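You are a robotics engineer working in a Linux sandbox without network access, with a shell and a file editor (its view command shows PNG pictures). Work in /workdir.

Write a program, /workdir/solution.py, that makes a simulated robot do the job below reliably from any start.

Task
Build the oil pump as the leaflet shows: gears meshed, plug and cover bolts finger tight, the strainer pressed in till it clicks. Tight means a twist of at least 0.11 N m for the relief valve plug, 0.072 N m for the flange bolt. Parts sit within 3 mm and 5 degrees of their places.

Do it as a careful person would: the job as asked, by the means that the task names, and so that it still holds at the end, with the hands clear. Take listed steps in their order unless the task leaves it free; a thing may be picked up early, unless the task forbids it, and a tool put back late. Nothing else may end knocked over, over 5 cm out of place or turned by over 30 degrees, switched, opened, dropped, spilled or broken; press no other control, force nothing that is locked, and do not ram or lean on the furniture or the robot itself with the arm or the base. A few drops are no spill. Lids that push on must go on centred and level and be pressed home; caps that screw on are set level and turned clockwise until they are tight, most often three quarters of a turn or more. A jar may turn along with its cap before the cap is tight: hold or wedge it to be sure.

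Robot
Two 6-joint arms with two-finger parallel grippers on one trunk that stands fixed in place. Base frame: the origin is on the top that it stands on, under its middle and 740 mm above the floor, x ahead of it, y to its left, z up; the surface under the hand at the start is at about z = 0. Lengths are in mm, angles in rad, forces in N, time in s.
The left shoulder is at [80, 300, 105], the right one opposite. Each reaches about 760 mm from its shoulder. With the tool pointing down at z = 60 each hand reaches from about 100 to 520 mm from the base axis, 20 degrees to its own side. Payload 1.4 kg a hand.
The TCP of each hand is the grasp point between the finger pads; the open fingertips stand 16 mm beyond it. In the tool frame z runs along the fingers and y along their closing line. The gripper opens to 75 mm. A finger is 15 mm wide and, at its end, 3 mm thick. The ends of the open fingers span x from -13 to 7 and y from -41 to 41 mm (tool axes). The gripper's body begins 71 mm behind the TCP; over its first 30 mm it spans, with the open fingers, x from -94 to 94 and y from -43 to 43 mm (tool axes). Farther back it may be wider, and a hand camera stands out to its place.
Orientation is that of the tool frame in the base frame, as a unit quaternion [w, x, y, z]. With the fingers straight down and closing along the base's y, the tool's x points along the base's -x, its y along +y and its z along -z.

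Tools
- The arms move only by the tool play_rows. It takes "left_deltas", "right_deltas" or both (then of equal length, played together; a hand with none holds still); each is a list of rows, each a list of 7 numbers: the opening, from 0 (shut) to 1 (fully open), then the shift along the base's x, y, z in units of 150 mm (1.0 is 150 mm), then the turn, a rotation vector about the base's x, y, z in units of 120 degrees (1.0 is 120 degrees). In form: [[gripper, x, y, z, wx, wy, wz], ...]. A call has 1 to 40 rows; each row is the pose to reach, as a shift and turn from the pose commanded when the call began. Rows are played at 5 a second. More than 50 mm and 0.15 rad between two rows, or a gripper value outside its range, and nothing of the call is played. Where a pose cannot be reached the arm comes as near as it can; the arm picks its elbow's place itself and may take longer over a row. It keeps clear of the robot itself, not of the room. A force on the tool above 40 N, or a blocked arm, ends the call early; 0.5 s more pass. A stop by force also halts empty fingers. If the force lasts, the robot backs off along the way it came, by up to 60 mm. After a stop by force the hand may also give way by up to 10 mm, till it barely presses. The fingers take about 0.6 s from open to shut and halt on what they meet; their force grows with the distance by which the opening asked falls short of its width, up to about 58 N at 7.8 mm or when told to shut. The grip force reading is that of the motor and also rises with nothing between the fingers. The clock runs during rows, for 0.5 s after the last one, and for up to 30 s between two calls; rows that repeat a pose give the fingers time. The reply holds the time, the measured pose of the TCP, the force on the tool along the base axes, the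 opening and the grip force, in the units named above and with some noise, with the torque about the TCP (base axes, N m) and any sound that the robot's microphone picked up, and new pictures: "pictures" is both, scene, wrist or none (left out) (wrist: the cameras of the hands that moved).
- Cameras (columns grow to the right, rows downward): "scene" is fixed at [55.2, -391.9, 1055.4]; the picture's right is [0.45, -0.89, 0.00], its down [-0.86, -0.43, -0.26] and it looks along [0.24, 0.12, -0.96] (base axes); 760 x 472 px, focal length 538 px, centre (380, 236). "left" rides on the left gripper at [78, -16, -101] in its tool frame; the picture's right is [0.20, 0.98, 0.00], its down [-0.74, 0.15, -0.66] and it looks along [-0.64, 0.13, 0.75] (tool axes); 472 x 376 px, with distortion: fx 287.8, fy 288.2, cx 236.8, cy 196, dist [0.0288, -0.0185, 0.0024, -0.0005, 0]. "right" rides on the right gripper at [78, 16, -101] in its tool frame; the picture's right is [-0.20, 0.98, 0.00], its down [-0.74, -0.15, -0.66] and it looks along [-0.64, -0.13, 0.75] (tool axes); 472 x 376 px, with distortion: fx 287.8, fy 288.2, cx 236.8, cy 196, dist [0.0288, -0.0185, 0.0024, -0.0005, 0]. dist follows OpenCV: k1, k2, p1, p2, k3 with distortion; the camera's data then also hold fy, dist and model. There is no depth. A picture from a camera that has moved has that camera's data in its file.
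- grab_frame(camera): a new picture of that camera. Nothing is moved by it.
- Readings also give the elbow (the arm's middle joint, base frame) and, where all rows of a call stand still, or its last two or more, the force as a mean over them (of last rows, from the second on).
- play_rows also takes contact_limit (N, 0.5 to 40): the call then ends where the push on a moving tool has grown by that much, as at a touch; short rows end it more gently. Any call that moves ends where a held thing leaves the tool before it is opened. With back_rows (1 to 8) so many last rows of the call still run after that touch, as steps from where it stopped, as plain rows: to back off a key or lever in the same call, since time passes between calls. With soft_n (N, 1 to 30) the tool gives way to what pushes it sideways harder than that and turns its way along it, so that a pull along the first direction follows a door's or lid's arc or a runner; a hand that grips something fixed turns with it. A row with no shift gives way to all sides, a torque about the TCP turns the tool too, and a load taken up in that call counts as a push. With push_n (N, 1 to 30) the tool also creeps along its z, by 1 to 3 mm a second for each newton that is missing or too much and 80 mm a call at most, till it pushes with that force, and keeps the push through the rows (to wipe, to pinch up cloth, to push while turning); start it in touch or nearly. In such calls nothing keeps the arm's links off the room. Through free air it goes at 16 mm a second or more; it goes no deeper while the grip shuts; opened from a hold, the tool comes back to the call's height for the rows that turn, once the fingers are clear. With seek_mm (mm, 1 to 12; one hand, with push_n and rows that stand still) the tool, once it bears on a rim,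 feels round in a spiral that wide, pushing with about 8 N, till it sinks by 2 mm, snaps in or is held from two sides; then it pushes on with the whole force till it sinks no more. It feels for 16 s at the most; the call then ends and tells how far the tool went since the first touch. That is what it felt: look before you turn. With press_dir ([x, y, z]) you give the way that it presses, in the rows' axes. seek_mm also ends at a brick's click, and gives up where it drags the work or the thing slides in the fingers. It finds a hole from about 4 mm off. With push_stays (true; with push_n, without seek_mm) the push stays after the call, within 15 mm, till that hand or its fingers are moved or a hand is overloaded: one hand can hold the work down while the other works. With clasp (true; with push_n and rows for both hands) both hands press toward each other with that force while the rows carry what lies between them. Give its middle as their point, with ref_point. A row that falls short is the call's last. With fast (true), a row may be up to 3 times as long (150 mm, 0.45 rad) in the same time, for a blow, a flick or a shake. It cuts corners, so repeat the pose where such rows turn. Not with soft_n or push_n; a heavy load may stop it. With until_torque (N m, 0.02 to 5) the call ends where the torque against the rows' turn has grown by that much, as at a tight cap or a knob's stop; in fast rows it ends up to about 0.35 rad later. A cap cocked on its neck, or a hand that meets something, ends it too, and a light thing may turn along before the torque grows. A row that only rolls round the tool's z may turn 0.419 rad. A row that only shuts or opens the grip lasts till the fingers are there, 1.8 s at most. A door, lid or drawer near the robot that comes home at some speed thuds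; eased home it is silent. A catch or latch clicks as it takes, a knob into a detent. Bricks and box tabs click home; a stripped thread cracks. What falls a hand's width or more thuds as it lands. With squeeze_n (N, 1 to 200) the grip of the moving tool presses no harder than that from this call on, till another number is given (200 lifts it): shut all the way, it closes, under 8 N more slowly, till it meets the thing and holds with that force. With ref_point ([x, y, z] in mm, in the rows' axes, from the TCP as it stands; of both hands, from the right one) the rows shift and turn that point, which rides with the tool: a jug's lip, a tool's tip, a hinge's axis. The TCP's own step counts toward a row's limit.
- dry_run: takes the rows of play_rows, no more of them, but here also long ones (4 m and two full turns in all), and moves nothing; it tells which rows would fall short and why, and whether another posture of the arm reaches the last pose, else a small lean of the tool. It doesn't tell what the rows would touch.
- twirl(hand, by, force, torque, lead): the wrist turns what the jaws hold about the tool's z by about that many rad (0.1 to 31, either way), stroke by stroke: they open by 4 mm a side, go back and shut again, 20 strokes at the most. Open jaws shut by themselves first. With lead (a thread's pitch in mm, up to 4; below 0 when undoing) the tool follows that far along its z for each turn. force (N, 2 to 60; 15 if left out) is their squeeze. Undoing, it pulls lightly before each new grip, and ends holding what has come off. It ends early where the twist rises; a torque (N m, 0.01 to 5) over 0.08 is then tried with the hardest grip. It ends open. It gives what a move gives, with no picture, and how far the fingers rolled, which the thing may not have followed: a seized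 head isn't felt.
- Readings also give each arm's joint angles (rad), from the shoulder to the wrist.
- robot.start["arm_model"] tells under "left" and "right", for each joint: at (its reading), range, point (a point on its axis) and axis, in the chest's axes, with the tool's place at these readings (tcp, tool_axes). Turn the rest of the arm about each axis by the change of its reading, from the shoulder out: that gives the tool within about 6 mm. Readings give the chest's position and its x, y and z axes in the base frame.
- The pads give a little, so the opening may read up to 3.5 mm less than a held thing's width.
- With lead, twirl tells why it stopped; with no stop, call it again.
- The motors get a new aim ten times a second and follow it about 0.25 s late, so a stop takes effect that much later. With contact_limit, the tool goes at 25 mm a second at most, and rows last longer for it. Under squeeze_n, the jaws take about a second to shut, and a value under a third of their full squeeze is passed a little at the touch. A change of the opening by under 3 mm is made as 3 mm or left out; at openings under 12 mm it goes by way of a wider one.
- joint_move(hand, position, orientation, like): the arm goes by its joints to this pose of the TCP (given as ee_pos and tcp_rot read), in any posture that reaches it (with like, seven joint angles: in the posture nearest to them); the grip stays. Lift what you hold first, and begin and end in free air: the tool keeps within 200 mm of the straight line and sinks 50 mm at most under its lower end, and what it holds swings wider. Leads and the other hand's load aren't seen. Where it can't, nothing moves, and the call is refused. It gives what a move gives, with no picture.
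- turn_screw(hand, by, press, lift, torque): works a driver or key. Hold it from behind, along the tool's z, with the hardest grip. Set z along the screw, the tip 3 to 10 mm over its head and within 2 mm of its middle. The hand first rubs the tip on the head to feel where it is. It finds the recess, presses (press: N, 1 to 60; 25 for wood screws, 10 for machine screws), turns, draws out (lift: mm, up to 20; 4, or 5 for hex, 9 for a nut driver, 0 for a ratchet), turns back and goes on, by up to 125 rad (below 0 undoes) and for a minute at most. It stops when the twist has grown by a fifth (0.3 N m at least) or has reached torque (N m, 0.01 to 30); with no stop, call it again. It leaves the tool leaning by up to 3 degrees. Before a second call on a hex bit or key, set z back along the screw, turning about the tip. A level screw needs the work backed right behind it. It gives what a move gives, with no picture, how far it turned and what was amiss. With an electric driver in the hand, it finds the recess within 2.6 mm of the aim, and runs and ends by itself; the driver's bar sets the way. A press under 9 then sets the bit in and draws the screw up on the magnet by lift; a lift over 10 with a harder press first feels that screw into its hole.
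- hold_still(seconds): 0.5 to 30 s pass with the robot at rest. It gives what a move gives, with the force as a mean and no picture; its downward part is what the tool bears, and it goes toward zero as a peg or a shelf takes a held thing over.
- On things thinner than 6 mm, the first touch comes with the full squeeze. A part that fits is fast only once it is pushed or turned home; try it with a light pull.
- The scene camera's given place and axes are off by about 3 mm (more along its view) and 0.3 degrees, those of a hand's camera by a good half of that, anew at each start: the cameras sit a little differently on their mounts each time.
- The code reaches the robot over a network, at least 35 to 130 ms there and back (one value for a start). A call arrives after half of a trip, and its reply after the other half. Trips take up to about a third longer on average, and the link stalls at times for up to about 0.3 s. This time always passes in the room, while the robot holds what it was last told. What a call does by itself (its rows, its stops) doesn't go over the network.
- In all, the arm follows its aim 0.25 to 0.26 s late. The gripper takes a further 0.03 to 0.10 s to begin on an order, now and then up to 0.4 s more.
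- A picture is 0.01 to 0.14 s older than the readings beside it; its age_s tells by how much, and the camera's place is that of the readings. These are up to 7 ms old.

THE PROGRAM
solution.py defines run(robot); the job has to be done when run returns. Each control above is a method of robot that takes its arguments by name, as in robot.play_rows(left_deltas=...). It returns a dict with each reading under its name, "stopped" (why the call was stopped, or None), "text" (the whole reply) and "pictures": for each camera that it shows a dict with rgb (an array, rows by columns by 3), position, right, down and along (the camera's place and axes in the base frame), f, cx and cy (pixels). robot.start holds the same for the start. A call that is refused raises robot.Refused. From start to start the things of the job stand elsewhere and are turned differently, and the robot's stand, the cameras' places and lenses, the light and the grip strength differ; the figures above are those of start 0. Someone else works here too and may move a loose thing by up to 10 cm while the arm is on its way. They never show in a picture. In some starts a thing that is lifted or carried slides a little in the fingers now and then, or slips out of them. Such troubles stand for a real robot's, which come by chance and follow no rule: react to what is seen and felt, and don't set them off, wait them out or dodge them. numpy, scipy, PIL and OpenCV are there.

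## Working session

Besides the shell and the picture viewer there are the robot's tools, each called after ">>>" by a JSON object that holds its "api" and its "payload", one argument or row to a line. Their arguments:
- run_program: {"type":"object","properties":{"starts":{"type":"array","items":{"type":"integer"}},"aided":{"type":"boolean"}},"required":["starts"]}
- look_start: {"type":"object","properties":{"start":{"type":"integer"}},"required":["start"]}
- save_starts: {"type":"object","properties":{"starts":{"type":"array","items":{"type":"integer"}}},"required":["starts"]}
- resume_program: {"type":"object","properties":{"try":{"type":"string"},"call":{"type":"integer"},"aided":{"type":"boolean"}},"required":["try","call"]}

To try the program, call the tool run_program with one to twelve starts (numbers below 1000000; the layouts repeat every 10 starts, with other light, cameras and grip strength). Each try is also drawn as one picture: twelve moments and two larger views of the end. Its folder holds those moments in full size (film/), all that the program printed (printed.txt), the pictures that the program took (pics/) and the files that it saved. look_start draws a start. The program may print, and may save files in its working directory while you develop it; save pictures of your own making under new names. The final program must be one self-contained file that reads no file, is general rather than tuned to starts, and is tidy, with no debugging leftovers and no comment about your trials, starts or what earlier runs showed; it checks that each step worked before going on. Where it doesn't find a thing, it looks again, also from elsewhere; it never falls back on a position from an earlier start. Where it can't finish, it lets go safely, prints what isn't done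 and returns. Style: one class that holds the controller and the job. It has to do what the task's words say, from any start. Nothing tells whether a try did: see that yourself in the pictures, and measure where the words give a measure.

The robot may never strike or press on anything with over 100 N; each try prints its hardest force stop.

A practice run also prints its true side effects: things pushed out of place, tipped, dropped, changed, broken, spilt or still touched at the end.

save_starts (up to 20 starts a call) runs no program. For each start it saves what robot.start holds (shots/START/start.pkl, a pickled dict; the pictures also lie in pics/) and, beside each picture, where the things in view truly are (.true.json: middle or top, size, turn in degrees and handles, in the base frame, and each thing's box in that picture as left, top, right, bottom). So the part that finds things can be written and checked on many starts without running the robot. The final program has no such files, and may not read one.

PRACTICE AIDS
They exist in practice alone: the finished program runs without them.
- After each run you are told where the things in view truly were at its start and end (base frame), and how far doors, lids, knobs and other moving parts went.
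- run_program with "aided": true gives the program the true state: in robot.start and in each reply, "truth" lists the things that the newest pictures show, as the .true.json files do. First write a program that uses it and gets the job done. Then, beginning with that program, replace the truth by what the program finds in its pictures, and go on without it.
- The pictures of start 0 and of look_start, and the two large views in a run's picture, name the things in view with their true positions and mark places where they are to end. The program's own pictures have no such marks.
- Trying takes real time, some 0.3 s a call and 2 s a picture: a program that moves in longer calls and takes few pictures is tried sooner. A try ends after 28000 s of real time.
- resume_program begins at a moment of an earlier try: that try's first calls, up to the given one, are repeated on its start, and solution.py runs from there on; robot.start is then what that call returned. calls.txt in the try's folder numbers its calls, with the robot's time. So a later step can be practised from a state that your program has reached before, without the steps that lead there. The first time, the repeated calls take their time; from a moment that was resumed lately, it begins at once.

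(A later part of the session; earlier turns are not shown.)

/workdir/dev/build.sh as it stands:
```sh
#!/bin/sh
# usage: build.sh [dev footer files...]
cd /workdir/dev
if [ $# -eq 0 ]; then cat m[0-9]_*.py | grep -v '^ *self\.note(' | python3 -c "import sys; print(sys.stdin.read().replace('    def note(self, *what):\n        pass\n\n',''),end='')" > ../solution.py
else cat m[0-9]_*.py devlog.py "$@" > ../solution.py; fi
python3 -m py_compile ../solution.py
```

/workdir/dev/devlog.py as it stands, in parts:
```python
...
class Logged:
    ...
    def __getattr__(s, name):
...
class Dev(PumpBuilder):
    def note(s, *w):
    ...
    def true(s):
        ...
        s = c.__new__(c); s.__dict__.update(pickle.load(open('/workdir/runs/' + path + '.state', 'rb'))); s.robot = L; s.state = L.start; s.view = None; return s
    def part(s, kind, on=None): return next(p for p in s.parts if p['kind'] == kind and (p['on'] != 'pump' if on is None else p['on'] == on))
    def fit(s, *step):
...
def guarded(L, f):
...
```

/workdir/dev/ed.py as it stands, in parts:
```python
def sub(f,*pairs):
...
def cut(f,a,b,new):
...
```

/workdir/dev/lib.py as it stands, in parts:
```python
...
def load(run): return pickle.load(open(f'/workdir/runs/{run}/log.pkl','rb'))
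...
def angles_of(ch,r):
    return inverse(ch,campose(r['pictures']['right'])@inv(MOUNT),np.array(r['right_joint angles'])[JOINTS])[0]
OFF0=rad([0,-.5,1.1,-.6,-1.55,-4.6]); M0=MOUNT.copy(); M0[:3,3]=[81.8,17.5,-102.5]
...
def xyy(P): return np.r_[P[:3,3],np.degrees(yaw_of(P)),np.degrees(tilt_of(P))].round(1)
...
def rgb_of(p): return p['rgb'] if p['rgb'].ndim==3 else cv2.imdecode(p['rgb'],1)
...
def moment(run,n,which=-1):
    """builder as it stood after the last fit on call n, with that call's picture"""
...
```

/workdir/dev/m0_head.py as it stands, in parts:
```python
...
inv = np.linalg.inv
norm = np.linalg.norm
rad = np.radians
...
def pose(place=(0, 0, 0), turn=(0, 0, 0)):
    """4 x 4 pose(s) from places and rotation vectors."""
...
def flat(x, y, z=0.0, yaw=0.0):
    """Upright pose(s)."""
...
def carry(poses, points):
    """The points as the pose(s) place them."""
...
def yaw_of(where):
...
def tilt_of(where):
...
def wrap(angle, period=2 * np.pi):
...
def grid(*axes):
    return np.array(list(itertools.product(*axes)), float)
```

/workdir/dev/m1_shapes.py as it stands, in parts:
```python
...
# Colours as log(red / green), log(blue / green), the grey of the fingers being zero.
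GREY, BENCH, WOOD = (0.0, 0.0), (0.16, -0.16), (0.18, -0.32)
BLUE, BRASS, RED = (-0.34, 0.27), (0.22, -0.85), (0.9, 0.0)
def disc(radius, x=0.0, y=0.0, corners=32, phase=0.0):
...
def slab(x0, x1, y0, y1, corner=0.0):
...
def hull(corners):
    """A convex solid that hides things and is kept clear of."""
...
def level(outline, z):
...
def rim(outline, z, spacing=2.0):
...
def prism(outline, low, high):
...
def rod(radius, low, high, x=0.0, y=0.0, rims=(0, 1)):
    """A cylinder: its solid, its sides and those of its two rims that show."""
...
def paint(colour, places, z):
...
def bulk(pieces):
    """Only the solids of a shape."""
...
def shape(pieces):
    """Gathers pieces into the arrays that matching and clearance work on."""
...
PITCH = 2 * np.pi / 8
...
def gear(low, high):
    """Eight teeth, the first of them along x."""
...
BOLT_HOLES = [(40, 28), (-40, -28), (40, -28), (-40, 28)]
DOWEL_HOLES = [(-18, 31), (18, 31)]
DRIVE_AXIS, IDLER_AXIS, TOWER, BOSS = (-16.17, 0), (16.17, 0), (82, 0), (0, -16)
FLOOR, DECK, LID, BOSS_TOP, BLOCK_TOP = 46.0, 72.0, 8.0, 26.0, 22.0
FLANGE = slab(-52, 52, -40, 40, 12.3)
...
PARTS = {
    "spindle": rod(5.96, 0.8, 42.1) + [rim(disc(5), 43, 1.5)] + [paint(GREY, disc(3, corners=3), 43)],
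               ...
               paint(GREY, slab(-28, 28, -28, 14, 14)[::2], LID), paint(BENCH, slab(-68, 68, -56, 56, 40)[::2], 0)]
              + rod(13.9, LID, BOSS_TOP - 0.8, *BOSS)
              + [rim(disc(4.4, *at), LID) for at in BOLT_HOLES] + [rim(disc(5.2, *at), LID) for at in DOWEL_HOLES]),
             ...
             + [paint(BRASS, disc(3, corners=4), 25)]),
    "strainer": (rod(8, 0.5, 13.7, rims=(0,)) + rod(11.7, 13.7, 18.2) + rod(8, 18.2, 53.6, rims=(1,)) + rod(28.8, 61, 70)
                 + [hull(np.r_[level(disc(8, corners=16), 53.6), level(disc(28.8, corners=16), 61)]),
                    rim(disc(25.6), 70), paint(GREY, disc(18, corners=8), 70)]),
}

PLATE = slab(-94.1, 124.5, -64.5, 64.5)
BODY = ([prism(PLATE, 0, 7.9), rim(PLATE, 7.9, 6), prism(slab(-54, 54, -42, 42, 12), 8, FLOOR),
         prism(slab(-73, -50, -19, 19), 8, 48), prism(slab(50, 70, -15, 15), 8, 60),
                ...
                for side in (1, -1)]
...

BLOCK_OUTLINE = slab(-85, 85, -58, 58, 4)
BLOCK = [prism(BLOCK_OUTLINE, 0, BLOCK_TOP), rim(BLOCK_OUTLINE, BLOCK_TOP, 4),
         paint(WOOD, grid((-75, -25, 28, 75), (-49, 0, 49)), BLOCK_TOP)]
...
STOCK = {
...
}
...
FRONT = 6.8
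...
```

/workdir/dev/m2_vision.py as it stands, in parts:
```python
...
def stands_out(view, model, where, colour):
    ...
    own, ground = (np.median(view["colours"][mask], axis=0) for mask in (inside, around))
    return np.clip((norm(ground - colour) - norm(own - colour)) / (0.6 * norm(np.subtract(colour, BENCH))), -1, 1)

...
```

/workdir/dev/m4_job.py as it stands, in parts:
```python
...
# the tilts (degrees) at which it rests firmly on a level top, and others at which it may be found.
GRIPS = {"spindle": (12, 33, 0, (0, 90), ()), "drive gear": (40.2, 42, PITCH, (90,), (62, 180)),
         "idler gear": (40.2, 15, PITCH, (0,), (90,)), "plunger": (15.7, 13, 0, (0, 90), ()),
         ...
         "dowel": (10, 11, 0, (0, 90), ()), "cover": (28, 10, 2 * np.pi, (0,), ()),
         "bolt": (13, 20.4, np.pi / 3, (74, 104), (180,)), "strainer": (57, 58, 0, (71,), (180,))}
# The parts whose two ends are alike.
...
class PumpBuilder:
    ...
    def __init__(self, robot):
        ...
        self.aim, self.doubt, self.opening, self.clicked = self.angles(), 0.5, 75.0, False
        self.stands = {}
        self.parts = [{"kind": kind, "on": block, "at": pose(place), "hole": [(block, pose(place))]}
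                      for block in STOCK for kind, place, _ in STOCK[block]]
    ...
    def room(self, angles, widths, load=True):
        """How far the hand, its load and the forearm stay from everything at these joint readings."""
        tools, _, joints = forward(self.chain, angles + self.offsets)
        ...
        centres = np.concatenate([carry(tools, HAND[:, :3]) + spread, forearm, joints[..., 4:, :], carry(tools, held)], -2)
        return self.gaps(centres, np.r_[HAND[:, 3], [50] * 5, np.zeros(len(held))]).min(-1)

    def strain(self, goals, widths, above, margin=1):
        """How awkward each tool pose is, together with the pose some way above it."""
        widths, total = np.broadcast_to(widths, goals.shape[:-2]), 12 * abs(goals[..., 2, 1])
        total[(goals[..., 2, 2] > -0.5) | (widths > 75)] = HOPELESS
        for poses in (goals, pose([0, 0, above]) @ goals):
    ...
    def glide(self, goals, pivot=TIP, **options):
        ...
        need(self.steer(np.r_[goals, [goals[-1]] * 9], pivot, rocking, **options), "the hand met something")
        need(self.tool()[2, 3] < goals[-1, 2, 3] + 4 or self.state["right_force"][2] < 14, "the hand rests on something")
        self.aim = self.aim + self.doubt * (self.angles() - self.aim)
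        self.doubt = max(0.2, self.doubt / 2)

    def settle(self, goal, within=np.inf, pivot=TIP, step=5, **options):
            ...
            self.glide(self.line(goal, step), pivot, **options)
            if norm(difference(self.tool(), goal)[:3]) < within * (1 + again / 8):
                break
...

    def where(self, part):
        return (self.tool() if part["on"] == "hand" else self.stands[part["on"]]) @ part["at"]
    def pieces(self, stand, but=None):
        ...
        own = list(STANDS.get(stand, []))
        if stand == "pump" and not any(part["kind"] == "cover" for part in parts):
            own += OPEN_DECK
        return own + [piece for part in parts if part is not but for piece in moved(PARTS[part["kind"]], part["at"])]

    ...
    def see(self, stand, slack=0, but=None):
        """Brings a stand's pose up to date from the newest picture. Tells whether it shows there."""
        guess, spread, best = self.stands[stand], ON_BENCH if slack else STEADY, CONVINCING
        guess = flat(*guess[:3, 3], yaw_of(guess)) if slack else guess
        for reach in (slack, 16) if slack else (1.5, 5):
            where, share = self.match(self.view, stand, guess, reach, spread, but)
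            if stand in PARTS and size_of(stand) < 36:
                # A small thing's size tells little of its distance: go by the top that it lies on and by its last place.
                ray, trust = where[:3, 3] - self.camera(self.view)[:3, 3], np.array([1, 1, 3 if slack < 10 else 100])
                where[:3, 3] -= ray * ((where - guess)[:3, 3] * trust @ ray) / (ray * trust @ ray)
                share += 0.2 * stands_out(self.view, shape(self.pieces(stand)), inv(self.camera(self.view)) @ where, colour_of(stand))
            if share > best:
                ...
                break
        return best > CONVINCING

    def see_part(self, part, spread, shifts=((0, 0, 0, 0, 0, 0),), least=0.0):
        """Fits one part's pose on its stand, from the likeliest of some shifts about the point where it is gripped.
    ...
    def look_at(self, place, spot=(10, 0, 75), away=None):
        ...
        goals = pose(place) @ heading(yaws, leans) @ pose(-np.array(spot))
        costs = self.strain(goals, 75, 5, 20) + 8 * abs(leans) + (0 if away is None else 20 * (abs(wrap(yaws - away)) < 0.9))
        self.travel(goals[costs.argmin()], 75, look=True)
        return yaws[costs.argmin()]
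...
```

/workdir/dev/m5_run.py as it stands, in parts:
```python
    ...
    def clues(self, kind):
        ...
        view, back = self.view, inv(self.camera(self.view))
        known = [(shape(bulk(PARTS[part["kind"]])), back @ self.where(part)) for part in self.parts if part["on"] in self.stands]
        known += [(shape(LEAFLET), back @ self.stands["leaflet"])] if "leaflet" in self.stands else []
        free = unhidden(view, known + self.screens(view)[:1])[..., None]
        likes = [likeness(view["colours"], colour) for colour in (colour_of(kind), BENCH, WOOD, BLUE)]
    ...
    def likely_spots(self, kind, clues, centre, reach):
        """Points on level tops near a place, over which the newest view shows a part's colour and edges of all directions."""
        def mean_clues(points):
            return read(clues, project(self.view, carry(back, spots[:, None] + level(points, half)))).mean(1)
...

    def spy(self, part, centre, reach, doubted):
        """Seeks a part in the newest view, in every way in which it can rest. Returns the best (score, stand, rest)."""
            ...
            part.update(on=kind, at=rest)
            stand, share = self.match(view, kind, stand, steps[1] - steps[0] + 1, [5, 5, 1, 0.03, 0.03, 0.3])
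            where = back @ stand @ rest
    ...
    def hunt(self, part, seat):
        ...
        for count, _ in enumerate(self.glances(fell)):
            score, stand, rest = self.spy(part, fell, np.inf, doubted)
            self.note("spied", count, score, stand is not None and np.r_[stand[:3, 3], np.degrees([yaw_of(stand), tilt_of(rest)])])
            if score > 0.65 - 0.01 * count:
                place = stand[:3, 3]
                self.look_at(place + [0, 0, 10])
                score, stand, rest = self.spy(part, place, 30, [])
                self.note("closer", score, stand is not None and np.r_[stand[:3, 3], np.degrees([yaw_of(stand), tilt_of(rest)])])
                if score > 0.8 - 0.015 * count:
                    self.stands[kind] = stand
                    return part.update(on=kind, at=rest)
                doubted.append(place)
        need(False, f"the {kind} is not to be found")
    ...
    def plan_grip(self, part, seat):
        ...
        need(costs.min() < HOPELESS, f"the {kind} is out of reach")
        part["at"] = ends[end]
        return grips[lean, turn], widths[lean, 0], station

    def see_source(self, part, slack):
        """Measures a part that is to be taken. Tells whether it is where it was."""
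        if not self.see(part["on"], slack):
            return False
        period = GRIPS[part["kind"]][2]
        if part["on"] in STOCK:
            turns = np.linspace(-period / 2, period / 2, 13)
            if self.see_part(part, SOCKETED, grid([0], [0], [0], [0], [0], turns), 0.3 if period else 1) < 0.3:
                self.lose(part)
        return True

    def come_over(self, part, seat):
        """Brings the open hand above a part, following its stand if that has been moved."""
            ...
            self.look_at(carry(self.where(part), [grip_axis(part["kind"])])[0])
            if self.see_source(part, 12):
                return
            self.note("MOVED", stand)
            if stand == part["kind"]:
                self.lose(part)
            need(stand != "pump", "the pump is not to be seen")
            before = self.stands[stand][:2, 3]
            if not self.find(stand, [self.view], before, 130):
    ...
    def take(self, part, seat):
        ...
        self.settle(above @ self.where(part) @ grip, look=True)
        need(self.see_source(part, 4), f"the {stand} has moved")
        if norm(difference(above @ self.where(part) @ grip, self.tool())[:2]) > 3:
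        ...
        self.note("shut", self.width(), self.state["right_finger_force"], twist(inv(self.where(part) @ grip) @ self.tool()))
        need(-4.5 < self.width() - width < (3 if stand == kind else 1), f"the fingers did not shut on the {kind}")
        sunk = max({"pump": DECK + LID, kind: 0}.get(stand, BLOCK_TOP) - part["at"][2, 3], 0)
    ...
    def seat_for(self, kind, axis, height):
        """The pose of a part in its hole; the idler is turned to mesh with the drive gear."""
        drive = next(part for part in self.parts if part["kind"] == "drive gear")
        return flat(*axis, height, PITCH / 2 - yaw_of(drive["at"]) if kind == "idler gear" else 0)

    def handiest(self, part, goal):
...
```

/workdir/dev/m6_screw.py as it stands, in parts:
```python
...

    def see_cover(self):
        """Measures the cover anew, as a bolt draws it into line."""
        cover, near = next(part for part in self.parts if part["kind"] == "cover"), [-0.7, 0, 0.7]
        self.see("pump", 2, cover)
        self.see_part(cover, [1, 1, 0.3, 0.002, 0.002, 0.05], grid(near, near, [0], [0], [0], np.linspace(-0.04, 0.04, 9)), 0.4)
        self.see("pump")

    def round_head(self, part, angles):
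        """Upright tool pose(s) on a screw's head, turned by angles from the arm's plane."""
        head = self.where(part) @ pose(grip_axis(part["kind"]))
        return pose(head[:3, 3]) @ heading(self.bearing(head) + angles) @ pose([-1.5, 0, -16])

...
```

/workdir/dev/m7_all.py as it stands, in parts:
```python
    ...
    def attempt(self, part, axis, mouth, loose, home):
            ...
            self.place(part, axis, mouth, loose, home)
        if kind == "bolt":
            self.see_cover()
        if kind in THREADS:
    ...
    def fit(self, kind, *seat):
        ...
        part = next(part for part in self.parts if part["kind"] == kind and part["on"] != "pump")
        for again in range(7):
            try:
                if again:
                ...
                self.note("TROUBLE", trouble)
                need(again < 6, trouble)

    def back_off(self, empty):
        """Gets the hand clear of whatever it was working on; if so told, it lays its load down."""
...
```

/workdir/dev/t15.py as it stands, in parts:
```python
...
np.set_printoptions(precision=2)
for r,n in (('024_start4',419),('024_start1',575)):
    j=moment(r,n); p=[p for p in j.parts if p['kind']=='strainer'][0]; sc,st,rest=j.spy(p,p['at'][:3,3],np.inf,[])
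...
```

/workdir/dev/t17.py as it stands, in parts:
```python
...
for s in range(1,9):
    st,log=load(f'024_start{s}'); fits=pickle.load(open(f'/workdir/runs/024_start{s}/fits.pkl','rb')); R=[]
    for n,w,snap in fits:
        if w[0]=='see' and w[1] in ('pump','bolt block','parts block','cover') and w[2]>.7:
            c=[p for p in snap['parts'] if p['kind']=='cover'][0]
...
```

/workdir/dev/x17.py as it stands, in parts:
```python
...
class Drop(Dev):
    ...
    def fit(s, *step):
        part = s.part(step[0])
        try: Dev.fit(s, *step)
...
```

```bash
cd /workdir/dev; cat ed.py; cp -r /workdir/dev/m[0-9]_*.py old/ 2>/dev/null; cat > c1.py <<'E'
from ed import *
sub('m1_shapes.py',
 ('GREY, BENCH, WOOD = (0.0, 0.0), (0.16, -0.16), (0.18, -0.32)','GREY, BENCH, WOOD = (-0.04, 0.02), (0.14, -0.13), (0.18, -0.32)'),
 ('46.0, 72.0, 8.0, 26.0, 22.0','46.0, 72.0, 8.2, 26.0, 22.0'),
 ('rod(13.9, LID, BOSS_TOP - 0.8, *BOSS)','rod(13.7, LID, BOSS_TOP - 0.4, *BOSS)'),
 ('PLATE = slab(-94.1, 124.5, -64.5, 64.5)','PLATE = slab(-94.9, 124.4, -64.6, 64.6)'),
 ('BODY = ([prism(PLATE, 0, 7.9), rim(PLATE, 7.9, 6),','BODY = ([prism(PLATE, 0, 7.8), rim(PLATE, 7.8, 6),'),
 ('''rod(8, 18.2, 53.6, rims=(1,)) + rod(28.8, 61, 70)
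                 + [hull(np.r_[level(disc(8, corners=16), 53.6), level(disc(28.8, corners=16), 61)]),
                    rim(disc(25.6), 70), paint(GREY, disc(18, corners=8), 70)]),''',
  '''rod(8, 18.2, 49, rims=(1,)) + rod(28.7, 60, 70, rims=(1,))
                 + [hull(np.r_[level(disc(8.2, corners=16), 49), level(disc(28.7, corners=16), 60)]),
                    rim(disc(25.6), 70, 3), rim(disc(28.7), 60, 3), paint(GREY, disc(18, corners=8), 70)]),'''),
 ('''
BLOCK_OUTLINE =''','''# The seam under the cover hardly shows, so this band hides it.
SEAM = [prism(slab(-52.8, 52.8, -40.8, 40.8, 12.5), DECK - 1, DECK + 1)]

BLOCK_OUTLINE ='''))
sub('m2_vision.py',
 ('''    return np.clip((norm(ground - colour) - norm(own - colour)) / (0.6 * norm(np.subtract(colour, BENCH))), -1, 1)''',
  '''    toward = colour - ground
    return np.clip((own - ground) @ toward / (0.6 * max(norm(toward), norm(np.subtract(colour, BENCH))) ** 2), -1, 1)'''))
sub('m4_job.py',
 ('(90,), (62, 180))','(90,), (0, 62, 180))'),('(74, 104), (180,))','(74, 104), (0, 180))'),('(71,), (180,))','(71,), (0, 180))'),
 ('''        self.stands = {}
''','''        self.stands, self.shunned = {}, []
'''),
 ('''        """How far the hand, its load and the forearm stay from everything at these joint readings."""''',
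  '''        """How far the hand, its load and the forearm stay from everything at these joint readings, with a margin sideways."""'''),
 ('''        return self.gaps(centres, np.r_[HAND[:, 3], [50] * 5, np.zeros(len(held))]).min(-1)''',
  '''        return self.gaps(centres + [0, 0, 2], np.r_[HAND[:, 3], [50] * 5, np.zeros(len(held))] + 2).min(-1)'''),
 ('''        """How awkward each tool pose is, together with the pose some way above it."""
        widths, total = np.broadcast_to(widths, goals.shape[:-2]), 12 * abs(goals[..., 2, 1])
''','''        """How awkward each tool pose is, together with the pose some way above it; those that led to trouble count more."""
        widths, total = np.broadcast_to(widths, goals.shape[:-2]), 12 * abs(goals[..., 2, 1])
        for tool in self.shunned:
            total += 16 * np.exp(-((difference(goals, tool) / [70, 70, 70, 0.5, 0.5, 0.5]) ** 2).sum(-1))
'''),
 ('''        need(self.tool()[2, 3] < goals[-1, 2, 3] + 4 or self.state["right_force"][2] < 14, "the hand rests on something")
        self.aim = self.aim + self.doubt * (self.angles() - self.aim)
        self.doubt = max(0.2, self.doubt / 2)
''','''        if self.bears():
            need(self.tool()[2, 3] < goals[-1, 2, 3] + 4, "the hand rests on something")
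        else:
            self.aim = self.aim + self.doubt * (self.angles() - self.aim)
            self.doubt = max(0.2, self.doubt / 2)

    def bears(self):
        return self.state["right_force"][2] > 13
'''),
 ('''            if norm(difference(self.tool(), goal)[:3]) < within * (1 + again / 8):''',
  '''            if norm(difference(self.tool(), goal)[:3]) < within * (1 + again / 8) or self.bears():'''),
 ('''        if stand == "pump" and not any(part["kind"] == "cover" for part in parts):
            own += OPEN_DECK
''','''        if stand == "pump":
            own += SEAM if any(part["kind"] == "cover" for part in parts) else OPEN_DECK
'''),
 ('''ON_BENCH if slack else STEADY, CONVINCING
''','''ON_BENCH if slack else STEADY, CONVINCING
        best = least = 0.4 if stand == "pump" else CONVINCING
'''),
 ('''        guess, spread, best = self.stands[stand], ON_BENCH if slack else STEADY, CONVINCING
''','''        guess, spread = self.stands[stand], ON_BENCH if slack else STEADY
'''),
 ('''            if stand in PARTS and size_of(stand) < 36:
                # A small thing's size tells little of its distance: go by the top that it lies on and by its last place.
                ray, trust = where[:3, 3] - self.camera(self.view)[:3, 3], np.array([1, 1, 3 if slack < 10 else 100])
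                where[:3, 3] -= ray * ((where - guess)[:3, 3] * trust @ ray) / (ray * trust @ ray)
''','''            if stand in PARTS:
                # A small thing's size tells little of its distance: go also by the top that it lies on and by its last place.
                ray = where[:3, 3] - self.camera(self.view)[:3, 3]
                trust, by_size = np.array([max(2, slack), max(2, slack), 1.5]) ** -2.0, (GRIPS[stand][0] / 2 + size_of(stand)) / 0.3
                where[:3, 3] -= ray * ((where - guess)[:3, 3] * trust @ ray) / (ray * trust @ ray + by_size ** 2)
'''),
 ('''        return best > CONVINCING

    def see_part''','''        return best > least

    def see_part'''),
 ('''        costs = self.strain(goals, 75, 5, 20) + 8 * abs(leans) + (0 if away is None else 20 * (abs(wrap(yaws - away)) < 0.9))
''','''        sights = (goals @ self.mount)[:, None, :3, 3] - place
        blocked = (self.gaps(place + sights / norm(sights, axis=-1, keepdims=True) * np.arange(36, 150, 8)[:, None], 4) < 0).any(1)
        costs = self.strain(goals, 75, 5, 20) + 8 * abs(leans) + 25 * blocked
        costs += 0 if away is None else 20 * (abs(wrap(yaws - away)) < 0.9)
'''))
sub('m5_run.py',
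 ('''        known = [(shape(bulk(PARTS[part["kind"]])), back @ self.where(part)) for part in self.parts if part["on"] in self.stands]
''','''        known = [(shape(bulk(PARTS[part["kind"]])), back @ self.where(part)) for part in self.parts
                 if part["on"] in self.stands and part["kind"] != "cover"]
'''),
 ('''            stand, share = self.match(view, kind, stand, steps[1] - steps[0] + 1, [5, 5, 1, 0.03, 0.03, 0.3])''',
  '''            stand, share = self.match(view, kind, stand, steps[1] - steps[0] + 1, [5, 5, size / 15, size / 600, size / 600, 0.3])'''),
 ('''            score, stand, rest = self.spy(part, fell, np.inf, doubted)
            self.note("spied", count, score,''','''            first, stand, rest = self.spy(part, fell, np.inf, doubted)
            self.note("spied", count, first,'''),
 ('''            if score > 0.65 - 0.01 * count:
                place = stand[:3, 3]
                self.look_at(place + [0, 0, 10])
                score, stand, rest = self.spy(part, place, 30, [])
''','''            if first > 0.62 - 0.01 * count:
                place = stand[:3, 3]
                self.look_at(place + [0, 0, 10])
                score, stand, rest = self.spy(part, place, 30, [])
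'''),
 ('''                if score > 0.8 - 0.015 * count:
                    self.stands[kind] = stand
                    return part.update(on=kind, at=rest)
''','''                if score > CONVINCING and score + first / 2 > 0.98 - 0.015 * count:
                    upright = self.stands[kind] = flat(*stand[:3, 3], yaw_of(stand))
                    return part.update(on=kind, at=inv(upright) @ stand @ rest if tilt_of(stand) > rad(4) else rest)
'''),
 ('''        part["at"] = ends[end]
        return grips[lean, turn], widths[lean, 0], station
''','''        part["at"], grip = ends[end], grips[lean, turn]
        if part["on"] == kind:
            tips = carry(self.where(part) @ grip, [(FRONT, 0, 16), *np.insert(FINGER[:3, 1::-1], 1, 0, axis=1)])
            grip = inv(self.where(part)) @ pose([0, 0, np.clip(self.stands[kind][2, 3] + 0.8 - tips[:, 2].min(), 0, 2)]) @ self.where(part) @ grip
        return grip, widths[lean, 0], station
'''),
 ('''            if self.see_source(part, 12):
                return
''','''            if self.see_source(part, 12):
                for other in STOCK.keys() & self.stands.keys() | {"pump"} if stand == part["kind"] else ():
                    if norm(self.stands[other][:2, 3] - self.stands[stand][:2, 3]) < 160:
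                        self.see(other, 5)
                return
'''),
 ('''        need(-4.5 < self.width() - width < (3 if stand == kind else 1), f"the fingers did not shut on the {kind}")''',
  '''        need(-4.5 < self.width() - width < (3 if stand == kind else 1) and not self.state["stopped"],
             f"the fingers did not shut on the {kind}")'''),
 ('''        """The pose of a part in its hole; the idler is turned to mesh with the drive gear."""
        drive = next(part for part in self.parts if part["kind"] == "drive gear")
        return flat(*axis, height, PITCH / 2 - yaw_of(drive["at"]) if kind == "idler gear" else 0)
''','''        """The pose of a part in its hole. The idler is turned to mesh with the drive gear; the last parts go by the cover."""
        if kind in ("bolt", "strainer"):
            return self.part("cover")["at"] @ flat(*axis, height - DECK)
        return flat(*axis, height, PITCH / 2 - yaw_of(self.part("drive gear")["at"]) if kind == "idler gear" else 0)
'''))
sub('m4_job.py',('''    def where(self, part):''','''    def part(self, kind):
        return next(part for part in self.parts if part["kind"] == kind)

    def where(self, part):'''))
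cut('m6_screw.py','    def see_cover(self):','    def round_head(','''    def see_cover(self):
        """Measures how far the cover is turned in the play of its dowels; the bolts draw it into line."""
        cover, pivot, fits = self.part("cover"), np.mean(DOWEL_HOLES, axis=0), []
        for turn in rad(np.arange(-2.1, 2.2, 0.7)):
            cover["at"] = flat(*pivot, DECK, turn) @ flat(*-pivot)
            where, share = self.match(self.view, "pump", self.stands["pump"], 1.5, STEADY)
            fits.append((share - abs(turn), cover["at"], where))
        _, cover["at"], self.stands["pump"] = max(fits, key=lambda fit: fit[0])
        self.note("cover", np.degrees(yaw_of(cover["at"])), np.array([fit[0] * 100 for fit in fits]))

''')
sub('m7_all.py',
 ('''        if kind == "bolt":
            self.see_cover()''','''        if kind in ("cover", "bolt"):
            self.see_cover()'''),
 ('''        for again in range(7):
            try:''','''        self.shunned = []
        for again in range(7):
            try:'''),
 ('''                need(again < 6, trouble)
''','''                need(again < 6, trouble)
                self.shunned += [self.tool()] * (part["on"] is not None)
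'''))
sub('devlog.py',("    def part(s, kind, on=None): return","    def some(s, kind, on=None): return"))
sub('x17.py',("s.part(step[0])","s.some(step[0])"))
E
python3 c1.py && ./build.sh x17.py && echo ok
```

```text
def sub(f,*pairs):
    s=open(f).read()
    for a,b in pairs:
        assert s.count(a)==1,(f,a,s.count(a))
        s=s.replace(a,b)
    open(f,'w').write(s)
def cut(f,a,b,new):
    s=open(f).read(); i=s.index(a); k=s.index(b,i) if b else len(s); open(f,'w').write(s[:i]+new+s[k:])
ok
```

```bash
cd /workdir/dev; nproc; free -g | head -2; cat > c2.py <<'E'
from ed import *
sub('m7_all.py',('''                self.shunned += [self.tool()] * (part["on"] is not None)
''','''                self.shunned.append(self.tool())
'''))
sub('m5_run.py',
 ('''        """Measures a part that is to be taken. Tells whether it is where it was."""
        if not self.see(part["on"], slack):
            return False
        period = GRIPS[part["kind"]][2]
        if part["on"] in STOCK:
            turns = np.linspace(-period / 2, period / 2, 13)
            if self.see_part(part, SOCKETED, grid([0], [0], [0], [0], [0], turns), 0.3 if period else 1) < 0.3:
                self.lose(part)
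        return True
''','''        """Measures a part that is to be taken. Tells whether its stand is where it was, and whether the part shows on it."""
        there, period = self.see(part["on"], slack), GRIPS[part["kind"]][2]
        if there and part["on"] in STOCK:
            turns = grid([0], [0], [0], [0], [0], np.linspace(-period / 2, period / 2, 13))
            return True, self.see_part(part, SOCKETED, turns, 0.3 if period else 2) > 0.3
        return there, there
'''),
 ('''        need(self.see_source(part, 4), f"the {stand} has moved")''','''        need(self.see_source(part, 4)[0], f"the {stand} has moved")'''))
cut('m5_run.py','            if self.see_source(part, 12):','            before = self.stands','''            there, shows = self.see_source(part, 12)
            if shows:
                return self.see_neighbours(stand)
            self.note("MOVED", stand, there)
            if there or stand == part["kind"]:
                self.lose(part)
            need(stand != "pump", "the pump is not to be seen")
''')
sub('m5_run.py',('''    def come_over(self''','''    def see_neighbours(self, stand):
        """Measures the large things close to a loose part, which the fingers have to pass."""
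        for other in ("pump", *STOCK):
            if stand in PARTS and other in self.stands and norm((self.stands[other] - self.stands[stand])[:2, 3]) < 160:
                self.see(other, 5)

    def come_over(self'''))
E
python3 c2.py; cat > x18.py <<'E'
import os, random
START=int(os.getcwd().split('start')[-1]) if 'start' in os.getcwd() else 0
EARLY=[(k,1) for k in range(9)]
LATE=[(6,0),(7,0),(8,0),(13,1),(9,1),(10,1),(11,1),(12,1)]
class Dropper(Logged):
    armed=None; cap=2000
    def play_rows(s, **k):
        f=Logged.__getattr__(s,'play_rows'); rows=k.get('right_deltas'); held=[p for p in s.job.parts if p['on']=='hand']
        if s.armed is None or not held or rows is None: return f(**k)
        if s.armed>=len(rows): s.armed-=len(rows); return f(**k)
        n=s.armed; s.armed=None; rows=[list(r) for r in (rows+rows[-1:]*2)[:n+2]]
        for r in rows[n:]: r[0]=min(1,(held[0]['width']+12)/75)
        f(right_deltas=rows,pictures='none'); r=dict(f(right_deltas=[[0]*7],pictures=k['pictures'])); r['stopped']='the held thing left the tool'
        s.job.state=r; s.job.note('DROPPED',n,s.job.where(held[0])[:3,3]); return r
class Drop(Dev):
    def tighten(s, part, home): pass
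    def build(s):
        s.park_left(); s.survey(); plan=LATE if START%2 else EARLY
        if plan is LATE: plan=plan[:3]+plan[4:]+plan[3:4]
        for k,drop in plan:
            part=s.some(STEPS[k][0]); s.robot.armed=random.Random(START*20+k).randint(8,62) if drop else None
            try: s.fit(*STEPS[k])
            except RuntimeError as e:
                s.note('TROUBLE','GAVE UP',e,s.true()); s.robot.armed=None; s.back_off(True)
                if k in (1,8): break
                s.parts=[p for p in s.parts if p is not part]; s.stands.pop(part['kind'],None)
def run(robot):
    L=Dropper(robot); L.job=j=Drop(L); guarded(L, j.build)
E
./build.sh x18.py; cat > t18.py <<'E'
# survey regression with current constants, and see() on the s4 idler
from lib import *
np.set_printoptions(precision=1)
for s in (1,4,7,8):
    r=f'024_start{s}'; st,log=load(r); j=moment(r,17); j.shunned=[]; old=dict(j.stands); V=[]
    snap=pickle.load(open(f'/workdir/runs/{r}/s0.state','rb')); j.__dict__.update(snap); j.shunned=[]; old=dict(j.stands)
    for n in range(1,17):
        rep=log[n-1][2]
        if rep.get('pictures'): j.state=rep; p=dict(rep['pictures']['right']); p['rgb']=rgb_of(p); j.take_in(p); V.append(j.view)
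    out=[]; j.note=lambda *w: out.append('%.2f'%w[2])
    j.stands={'pump':old['pump']}
    for k in ("bolt block", "parts block", "leaflet", "cover", "idler gear"):
        ok=j.find(k,V); out.append(str((j.stands[k]-old[k])[:2,3]) if ok and k in old else f'{k} {ok} {k in old}')
    print(s,' '.join(out))
j=moment('024_start4',58); j.shunned=[]; st,log=load('024_start4'); j.note=lambda *w: print(w[:3],w[3][:3])
for n,sl in ((59,12),(61,4),(64,12),(66,4),(77,12),(79,4),(82,0)):
    j.state=log[n-1][2]; p=dict(j.state['pictures']['right']); p['rgb']=rgb_of(p); j.take_in(p); j.see('idler gear',sl); print(n,xyy(j.stands['idler gear']))
E
python3 t18.py
```

```text
2
               total        used        free      shared  buff/cache   available
Mem:               3           0           3           0           0           3
1 0.68 [-0.1  0. ] 0.80 [0. 0.] 1.00 [-1.3  8.6] 0.90 [-0.9  0.2] 0.90 [0. 0.]
4 0.64 [0.1 0. ] 0.86 [0. 0.] 0.98 [-8.   7.7] 0.93 [-0.4  0.5] 0.81 [-0.  -0.1]
7 0.65 [-0.  0.] 0.83 [0. 0.] 1.00 [0.  0.2] 0.95 [0.1 0. ] 0.92 [-3.8 -0.1]
8 0.71 [-0.1  0.1] 0.87 [-0.  -0.1] 1.00 [ 5.2 -5.4] 0.96 [0.5 0.1] 0.92 [-0.5  0.6]
('see', 'idler gear', np.float64(1.0617043515516893)) [-0.8 -0.2  5.2]
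59 [402.3 157.4   2.6   0.2   1.2]
('see', 'idler gear', np.float64(0.8619032280208518)) [-0.3 -2.2  2. ]
61 [402.  155.2   4.6  -1.8   0.7]
('see', 'idler gear', np.float64(1.0617027427047008)) [-2.   2.1  0.6]
64 [400.1 157.4   5.2   0.4   1.3]
('see', 'idler gear', np.float64(0.8177539596701353)) [ 1.5 -1.9  0.1]
66 [401.6 155.5   5.2   0.4   1.2]
('see', 'idler gear', np.float64(1.075967582550267)) [-5.1  0.5 -0.4]
77 [396.5 156.    4.9  -6.6   1.2]
('see', 'idler gear', np.float64(0.8648729905051535)) [-0.6 -0.5 -0.2]
79 [395.9 155.5   4.7  -6.6   1.1]
('see', 'idler gear', np.float64(0.8306758270675092)) [ 0.6 -1.1  0.3]
82 [396.5 154.4   5.   -5.9   1.2]
```

```bash
cd /workdir/dev; cat > c3.py <<'E'
from ed import *
sub('m4_job.py',('''trust, by_size = np.array([max(2, slack), max(2, slack), 1.5]) ** -2.0, (GRIPS''','''trust, by_size = np.array([2, 2, 2] if slack < 10 else [15, 15, 2]) ** -2.0, (GRIPS'''))
E
python3 c3.py; cat > t19.py <<'E'
from lib import *
import time
np.set_printoptions(precision=1)
def note(*w): print('  ',*[x if not isinstance(x,float) else round(x,2) for x in w])
for r,n in (('024_start6',192),('024_start6',212),('024_start7',194),('024_start1',350),('024_start2',294),('024_start8',257)):
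    j=moment(r,n); j.shunned=[]; j.note=note; t=time.time(); j.part('cover')['at']=flat(0,0,DECK); j.see('pump',5); j.see_cover(); print(r,n,'%.1fs'%(time.time()-t))
print(j.seat_for('bolt',BOLT_HOLES[0],72)[:3,3], j.seat_for('idler gear',IDLER_AXIS,60)[:3,3])
for r,n,kind in (('024_start3',105,'plunger'),('024_start5',187,'dowel'),('024_start5',594,'bolt'),('024_start4',59,'idler gear')):
    j=moment(r,n); j.shunned=[]; j.note=note; p=[p for p in j.parts if p['on']==kind][0]; st=[s for s in STEPS if s[0]==kind][-1]
    for k in range(3):
        t=time.time(); g,w,s=j.plan_grip(p,j.seat_for(kind,st[1],st[3])); T=j.where(p)@g; print(r,'%.1fs'%(time.time()-t),carry(T,[TIP,(FRONT,0,16)])[:,2]-j.stands[kind][2,3],j.room(j.solve(T)[0],w+12)); j.shunned.append(T)
j=moment('024_start4',358); j.shunned=[]; j.travel=lambda g,*a,**k: print(xyy(g)); p=[p for p in j.parts if p['kind']=='bolt' and p['on']!='pump'][0]; p.update(on='bolt block',at=p['hole'][0][1]); print(j.look_at(carry(j.where(p),[grip_axis('bolt')])[0]), xyy(j.tool()))
E
python3 t19.py; python3 t14.py bolt 024_2:326,327,402,403,404 024_5:297,531,553
```

```text
   see pump 0.76 [ 2.4  0.  -1.9  0.  -0.  -0. ]
   cover -0.0 [51.3 61.6 72.4 76.3 70.6 62.1 50.5]
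024_start6 192 1.4s
   see pump 0.7 [ 0.9 -0.4 -1.8 -0.  -0.   0. ]
   cover -0.0 [55.4 65.1 67.3 70.4 57.8 52.6 49.5]
024_start6 212 1.2s
   see pump 0.73 [ 3.  -0.2 -2.4  0.  -0.  -0. ]
   cover -0.0 [64.  66.7 71.7 72.9 64.1 54.8 50.5]
024_start7 194 1.4s
   see pump 0.71 [ 1.3 -0.  -0.9 -0.   0.  -0. ]
   cover -0.0 [45.4 60.1 69.4 70.6 64.3 54.6 56.1]
024_start1 350 1.3s
   see pump 0.75 [ 2.5 -0.5 -1.7  0.  -0.  -0. ]
   cover -0.7 [60.3 70.  76.7 74.5 66.2 55.5 48.6]
024_start2 294 1.1s
   see pump 0.77 [ 2.7 -0.1 -2.1  0.   0.  -0. ]
   cover -0.0 [52.9 62.1 69.2 77.  72.8 62.3 52. ]
024_start8 257 1.1s
[40. 28. 72.] [16.2  0.  60. ]
   grip plunger 7.0 0 2 4.55 2.69 False
024_start3 0.6s [12.5 12. ] -0.912872314453125
   grip plunger 30.0 0 2 19.29 11.68 False
024_start3 2.2s [14.1 12. ] -1.448324203491211
   grip plunger 7.0 0 2 28.92 27.04 False
024_start3 2.2s [12.5 12. ] -0.912872314453125
   grip dowel -45.0 1 12 18.43 2.16 6.0
024_start5 2.3s [3.8 0.8] 0.5198261370265649
   grip dowel -45.0 0 12 35.13 18.15 6.0
024_start5 2.4s [3.8 0.8] 0.5198261370265649
   grip dowel 80.0 1 0 40.44 1.21 110.0
024_start5 2.5s [1.6 2.4] 0.5424611434069042
   grip bolt -90.0 0 10 27.82 0.22 74.0
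024_start5 1.2s [7.7 9. ] 2.296553134918213
   grip bolt -40.0 0 10 30.2 1.11 74.0
024_start5 1.0s [7.8 5.4] 2.5113916397094727
   grip bolt -70.0 0 12 39.94 11.79 74.0
024_start5 1.0s [7.9 7.8] 0.189421567743296
   grip idler gear 40.0 0 0 15.97 5.85 False
024_start4 0.1s [17.8 15. ] 3.964550018310547
   grip idler gear 50.0 0 1 17.36 3.85 6.0
024_start4 0.6s [18.2 14.9] -1.4362208048502598
   grip idler gear 50.0 0 0 31.18 17.68 6.0
024_start4 0.6s [18.2 14.9] 3.9609947204589844
[ 478.  -473.4  102.1 -130.6  160. ]
0.8620663817640255 [ 490.9 -438.5  105.1   89.3  160.3]
024_2 326 1.09 (array([ 429.2, -390.8,   20.1,   25.9,    0.3]), 0) 1.5s [([439.0, -390.0, 35.0], 0, -6.0)]
024_2 327 1.06 (array([ 428.4, -392. ,   20.2,   23. ,    0.3]), 0) 1.2s [([439.0, -390.0, 35.0], 0, -6.0)]Traceback (most recent call last):
  File "/workdir/dev/t14.py", line 9, in <module>
    p=[p for p in j.parts if p['kind']==kind and p['on'] in (None,kind)][-1];
      ~~~~~~~~~~~~~~~~~~~~~~~~~~~~~~~~~~~~~~~~~~~~~~~~~~~~~~~~~~~~~~~~~~^^^^
IndexError: list index out of range
```

```bash
cd /workdir/dev; python3 t14.py bolt 024_2:403,404,405,406,407 024_5:297,531,553; ./build.sh x18.py
```

```text
024_2 403 1.12 (array([ 312.1, -132.2,   77.8,   40.1,    0.3]), 104) 1.2s [([325.0, -132.0, 89.0], 104, -43.0)]
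024_2 404 1.12 (array([ 313.3, -132.3,   77.6,   40.8,    1. ]), 104) 1.9s [([325.0, -132.0, 89.0], 104, -43.0)]
024_2 405 1.08 (array([ 312.2, -131.7,   78.1,   39.2,    1.2]), 104) 1.6s [([325.0, -132.0, 89.0], 104, -43.0)]
024_2 406 0.86 (array([ 317.8, -126.3,   78.1,  -73.5,    0.8]), 74) 2.2s [([325.0, -132.0, 89.0], 104, -43.0)]
024_2 407 1.13 (array([ 313.3, -130.7,   77.9,   39.3,    2. ]), 104) 1.2s [([325.0, -132.0, 89.0], 104, -43.0)]
024_5 297 0.00 False 0.1s [([434.0, -438.0, 35.0], 0, -40.0)]
024_5 531 1.23 (array([ 290.2, -432.3,   -1.3,   28.7,    0.8]), 0) 1.4s [([290.0, -425.0, 13.0], 0, -2.0)]
024_5 553 1.11 (array([ 436.2, -449.7,   21.5,   50.3,    0.5]), 0) 1.3s [([435.0, -440.0, 35.0], 0, -39.0)]
```

```bash
cd /workdir/dev; python3 t14.py bolt 024_5:297,298,299,300,301,302
```

```text
024_5 297 0.00 False 0.2s [([434.0, -438.0, 35.0], 0, -40.0)]
024_5 298 0.00 False 0.1s [([434.0, -438.0, 35.0], 0, -40.0)]
024_5 299 0.00 False 0.2s [([434.0, -438.0, 35.0], 0, -40.0)]
024_5 300 0.63 (array([ 220.5, -184.4,   -1.3,   66.8,    0.3]), 104) 1.3s [([434.0, -438.0, 35.0], 0, -40.0)]
024_5 301 0.36 (array([ 192. , -161.3,   19.8,   31.7,    0.3]), 180) 1.2s [([434.0, -438.0, 35.0], 0, -40.0)]
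024_5 302 0.00 False 0.1s [([434.0, -438.0, 35.0], 0, -40.0)]
```

View /workdir/v/a.png

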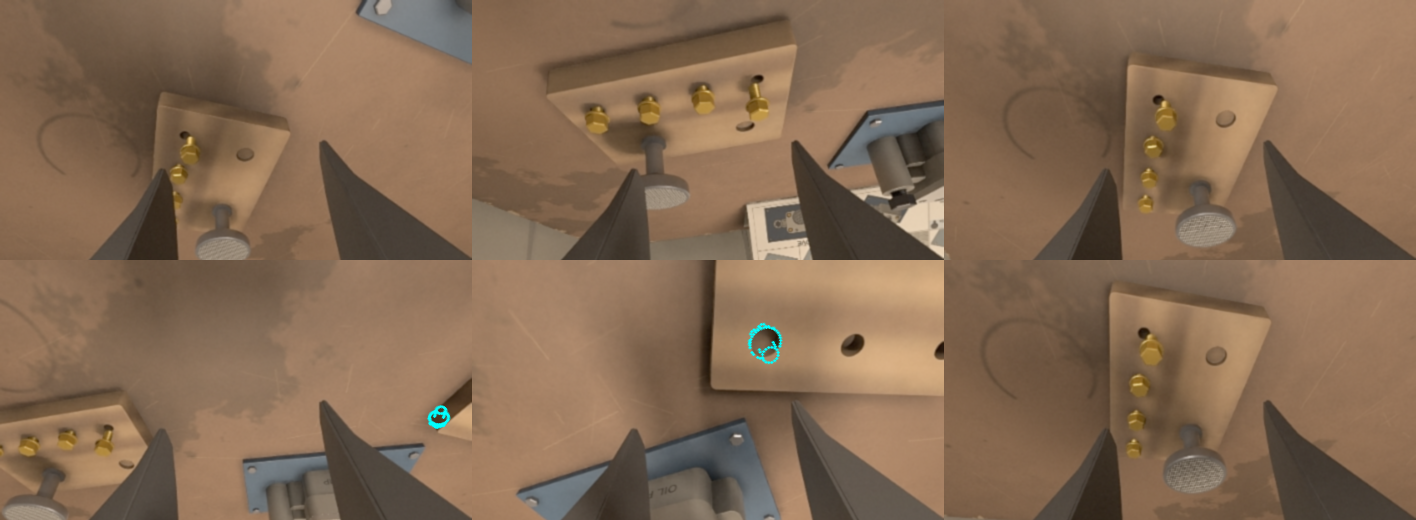

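```bash
cd /workdir/dev; cat > c4.py <<'E'
from ed import *
cut('m5_run.py','        def mean_clues(points):','    def spy(','''        def middles():
            return spots[:, :3] + spots[:, 3:] * [0, 0, 1]

        def mean_clues(around):
            return read(clues, project(self.view, carry(back, middles()[:, None] + level(around, 0)))).mean(1)

        back, half, size = inv(self.camera(self.view)), min(GRIPS[kind][0] / 2, 12), size_of(kind)
        spots = grid(*[np.arange(*span, 4) for span in AREA], np.array(TOPS) + self.bench, [half, GRIPS[kind][1]])
        spots = spots[norm(spots[:, :2] - centre[:2], axis=1) < reach]
        points = carry(back, middles())
        spots = spots[in_picture(self.view, project(self.view, points)) & (points[:, 2] > 0) & (norm(points, axis=1) < 450)]
        spots = spots[mean_clues([(0, 0)])[:, 0] > 0.4]
        spots = spots[(self.gaps(spots[:, :3] + [0, 0, 6], 0) > 4) & (self.gaps(spots[:, :3] - [0, 0, 1.5], 0) < 0)]
        for model, where in self.screens(self.view):
            spots = spots[~hidden(carry(back, middles()), model, where, 0)]
        edges = mean_clues(np.concatenate([disc(share * size, corners=20) for share in (0.4, 0.7, 1)]))
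        scores = mean_clues(disc(0.6 * half, corners=8))[:, 0] * (edges[:, 3] - norm(edges[:, 1:3], axis=1))
        scores, chosen = scores / (1 + norm(spots[:, :2] - centre[:2], axis=1) / 400), []
        while len(chosen) < 16 and scores.max(initial=0) > 0.01:
            chosen.append(spots[scores.argmax(), :3])
            scores[norm(spots[:, :3] - chosen[-1], axis=1) < size] = 0
        return chosen

''')
sub('m0_head.py',('''    return np.array(list(itertools.product(*axes)), float)''','''    """Every combination of the given values, one to a row."""
    return np.stack(np.meshgrid(*axes, indexing="ij"), -1).reshape(-1, len(axes)).astype(float)'''))
E
python3 c4.py;  python3 t14.py bolt 024_5:297,298,299,300,302,531 024_2:403,326,345,366;  python3 t14.py "drive gear" 024_2:42,43,44 024_5:42,43; python3 t14.py dowel 024_5:185,208,210 024_1:213; python3 t14.py strainer 024_4:398,418,419 024_1:554,575; python3 t14.py cover 024_3:227,228
```

```text
024_5 297 0.00 False 0.1s [([434.0, -438.0, 35.0], 0, -40.0)]
024_5 298 0.00 False 0.1s [([434.0, -438.0, 35.0], 0, -40.0)]
024_5 299 0.00 False 0.1s [([434.0, -438.0, 35.0], 0, -40.0)]
024_5 300 0.61 (array([ 220.7, -184.3,   -1.3,   67.5,    0.3]), 104) 1.5s [([434.0, -438.0, 35.0], 0, -40.0)]
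024_5 302 0.00 False 0.1s [([434.0, -438.0, 35.0], 0, -40.0)]
024_5 531 1.23 (array([ 290.3, -432.4,   -1.3,   27.3,    0.8]), 0) 1.7s [([290.0, -425.0, 13.0], 0, -2.0)]
024_2 403 1.12 (array([ 312.1, -132.1,   77.8,   39.6,    0.1]), 104) 1.2s [([325.0, -132.0, 89.0], 104, -43.0)]
024_2 326 1.09 (array([ 429.2, -390.8,   20.1,   25.9,    0.3]), 0) 1.8s [([439.0, -390.0, 35.0], 0, -6.0)]
024_2 345 1.03 (array([ 377.1, -385.5,   20.3,   57.4,    0.8]), 180) 1.2s [([388.0, -385.0, 35.0], 180, 169.0)]
024_2 366 1.05 (array([ 287.7, -436.7,   -2.2,  -37.6,    0.8]), 74) 1.5s [([300.0, -435.0, 7.0], 73, -125.0)]
024_2 42 0.35 (array([ 281.8, -147.3,   72.3, -134.4,    2.1]), 90) 6.4s [([209.0, -62.0, 49.0], 0, -77.0)]
024_2 43 1.25 (array([197.2, -60.4,  19.1,  13.6,   0.4]), 0) 5.8s [([209.0, -62.0, 49.0], 0, -77.0)]
024_2 44 0.93 (array([198.2, -60.5,  19.1,  12.7,   0.8]), 0) 6.6s [([209.0, -62.0, 49.0], 0, -77.0)]
024_5 42 1.12 (array([261.9, -40.8,  -2.7,  21.5,   0.9]), 90) 7.3s [([256.0, -36.0, 19.0], 90, -68.0)]
024_5 43 1.07 (array([259.9, -41.2,  -1.8,  21.5,   1.6]), 90) 5.2s [([256.0, -36.0, 19.0], 90, -68.0)]
024_5 185 1.27 (array([ 321.2, -366.7,   -1.5,  -13.5,    0.4]), 90) 1.4s [([319.0, -359.0, 5.0], 90, -103.0)]
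024_5 208 0.83 (array([ 580. , -335.8,    6.6, -113.3,    0.1]), 90) 1.4s [([266.0, -312.0, 5.0], 90, -34.0)]
024_5 210 1.24 (array([ 266.8, -320.1,   -1.6, -123.8,    0.4]), 90) 1.4s [([266.0, -312.0, 5.0], 90, -34.0)]
024_1 213 1.20 (array([ 290.9,  -21.1,   -1.8, -150. ,    0.4]), 90) 1.5s [([295.0, -23.0, 5.0], 90, -59.0)]
024_4 398 1.24 (array([ 550.4, -121.5,   -4.4,  -18.3,    1.1]), 180) 4.9s [([551.0, -125.0, 35.0], 180, -7.0)]
024_4 418 1.11 (array([180.4,  26.3,   1. , -21.4,   1.3]), 71) 5.6s [([180.0, 22.0, 18.0], 72, 20.0)]
024_4 419 1.07 (array([179.3,  25.2,  -0.4, -20.6,   1.3]), 71) 5.3s [([180.0, 22.0, 18.0], 72, 20.0)]
024_1 554 0.78 (array([ 528.9,  -86.3,   -4.3, -165.8,    1.6]), 71) 3.2s [([537.0, -88.0, 19.0], 71, 135.0)]
024_1 575 1.12 (array([ 286.6, -438.9,   -3.6, -121. ,    2.4]), 71) 4.7s [([297.0, -435.0, 19.0], 71, -170.0)]
024_3 227 0.87 (array([ 498.5, -162.7,    3.4,  -51.1,    3.6]), 0) 5.0s [([498.0, -153.0, 20.0], 10, -50.0)]
024_3 228 0.88 (array([ 497.3, -161.5,    4.2,  -50.9,    4. ]), 0) 3.8s [([498.0, -153.0, 20.0], 10, -50.0)]
```

```bash
cd /workdir/dev; cat > c5.py <<'E'
from ed import *
sub('m5_run.py',('(self.gaps(spots[:, :3] + [0, 0, 6], 0) > 4) & (self.gaps(spots[:, :3] - [0, 0, 1.5], 0) < 0)','(self.gaps(spots[:, :3] + [0, 0, 9], 0) > 4) & (self.gaps(spots[:, :3] - [0, 0, 4.5], 0) < 0)'),
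 ('''if part["on"] in self.stands and part["kind"] != "cover"]''','''if part["on"] in self.stands and (part["kind"] != "cover" or colour_of(kind) == GREY)]'''),
 ('''[5, 5, size / 15, size / 600, size / 600, 0.3]''','''[5, 5, size / 12, size / 600, size / 600, 0.3]'''))
E
python3 c5.py;  python3 t14.py bolt 024_5:297,298,299,300,302; python3 t14.py dowel 024_5:208; python3 t14.py cover 024_3:227,228
```

```text
024_5 297 1.16 (array([ 435.6, -448.6,   20.6,   -4.5,    0.2]), 0) 1.7s [([434.0, -438.0, 35.0], 0, -40.0)]
024_5 298 1.13 (array([ 434.7, -446.3,   21.2,  -11.7,    0.6]), 0) 2.1s [([434.0, -438.0, 35.0], 0, -40.0)]
024_5 299 1.10 (array([ 436.4, -447.1,   20.5,   48.2,    0.1]), 0) 2.4s [([434.0, -438.0, 35.0], 0, -40.0)]
024_5 300 1.10 (array([ 434. , -447.3,   20.5,  -10.5,    0.5]), 0) 2.8s [([434.0, -438.0, 35.0], 0, -40.0)]
024_5 302 1.09 (array([ 435.4, -447.9,   21.1,   46.7,    0.3]), 0) 1.6s [([434.0, -438.0, 35.0], 0, -40.0)]
024_5 208 0.48 (array([ 138. , -516. ,   -1.4,  -45.7,    0. ]), 90) 1.5s [([266.0, -312.0, 5.0], 90, -34.0)]
024_3 227 0.87 (array([ 498.5, -162.8,    3.4,  -51.1,    3.6]), 0) 4.7s [([498.0, -153.0, 20.0], 10, -50.0)]
024_3 228 0.88 (array([ 497.3, -161.5,    4.2,  -51. ,    4. ]), 0) 3.8s [([498.0, -153.0, 20.0], 10, -50.0)]
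```

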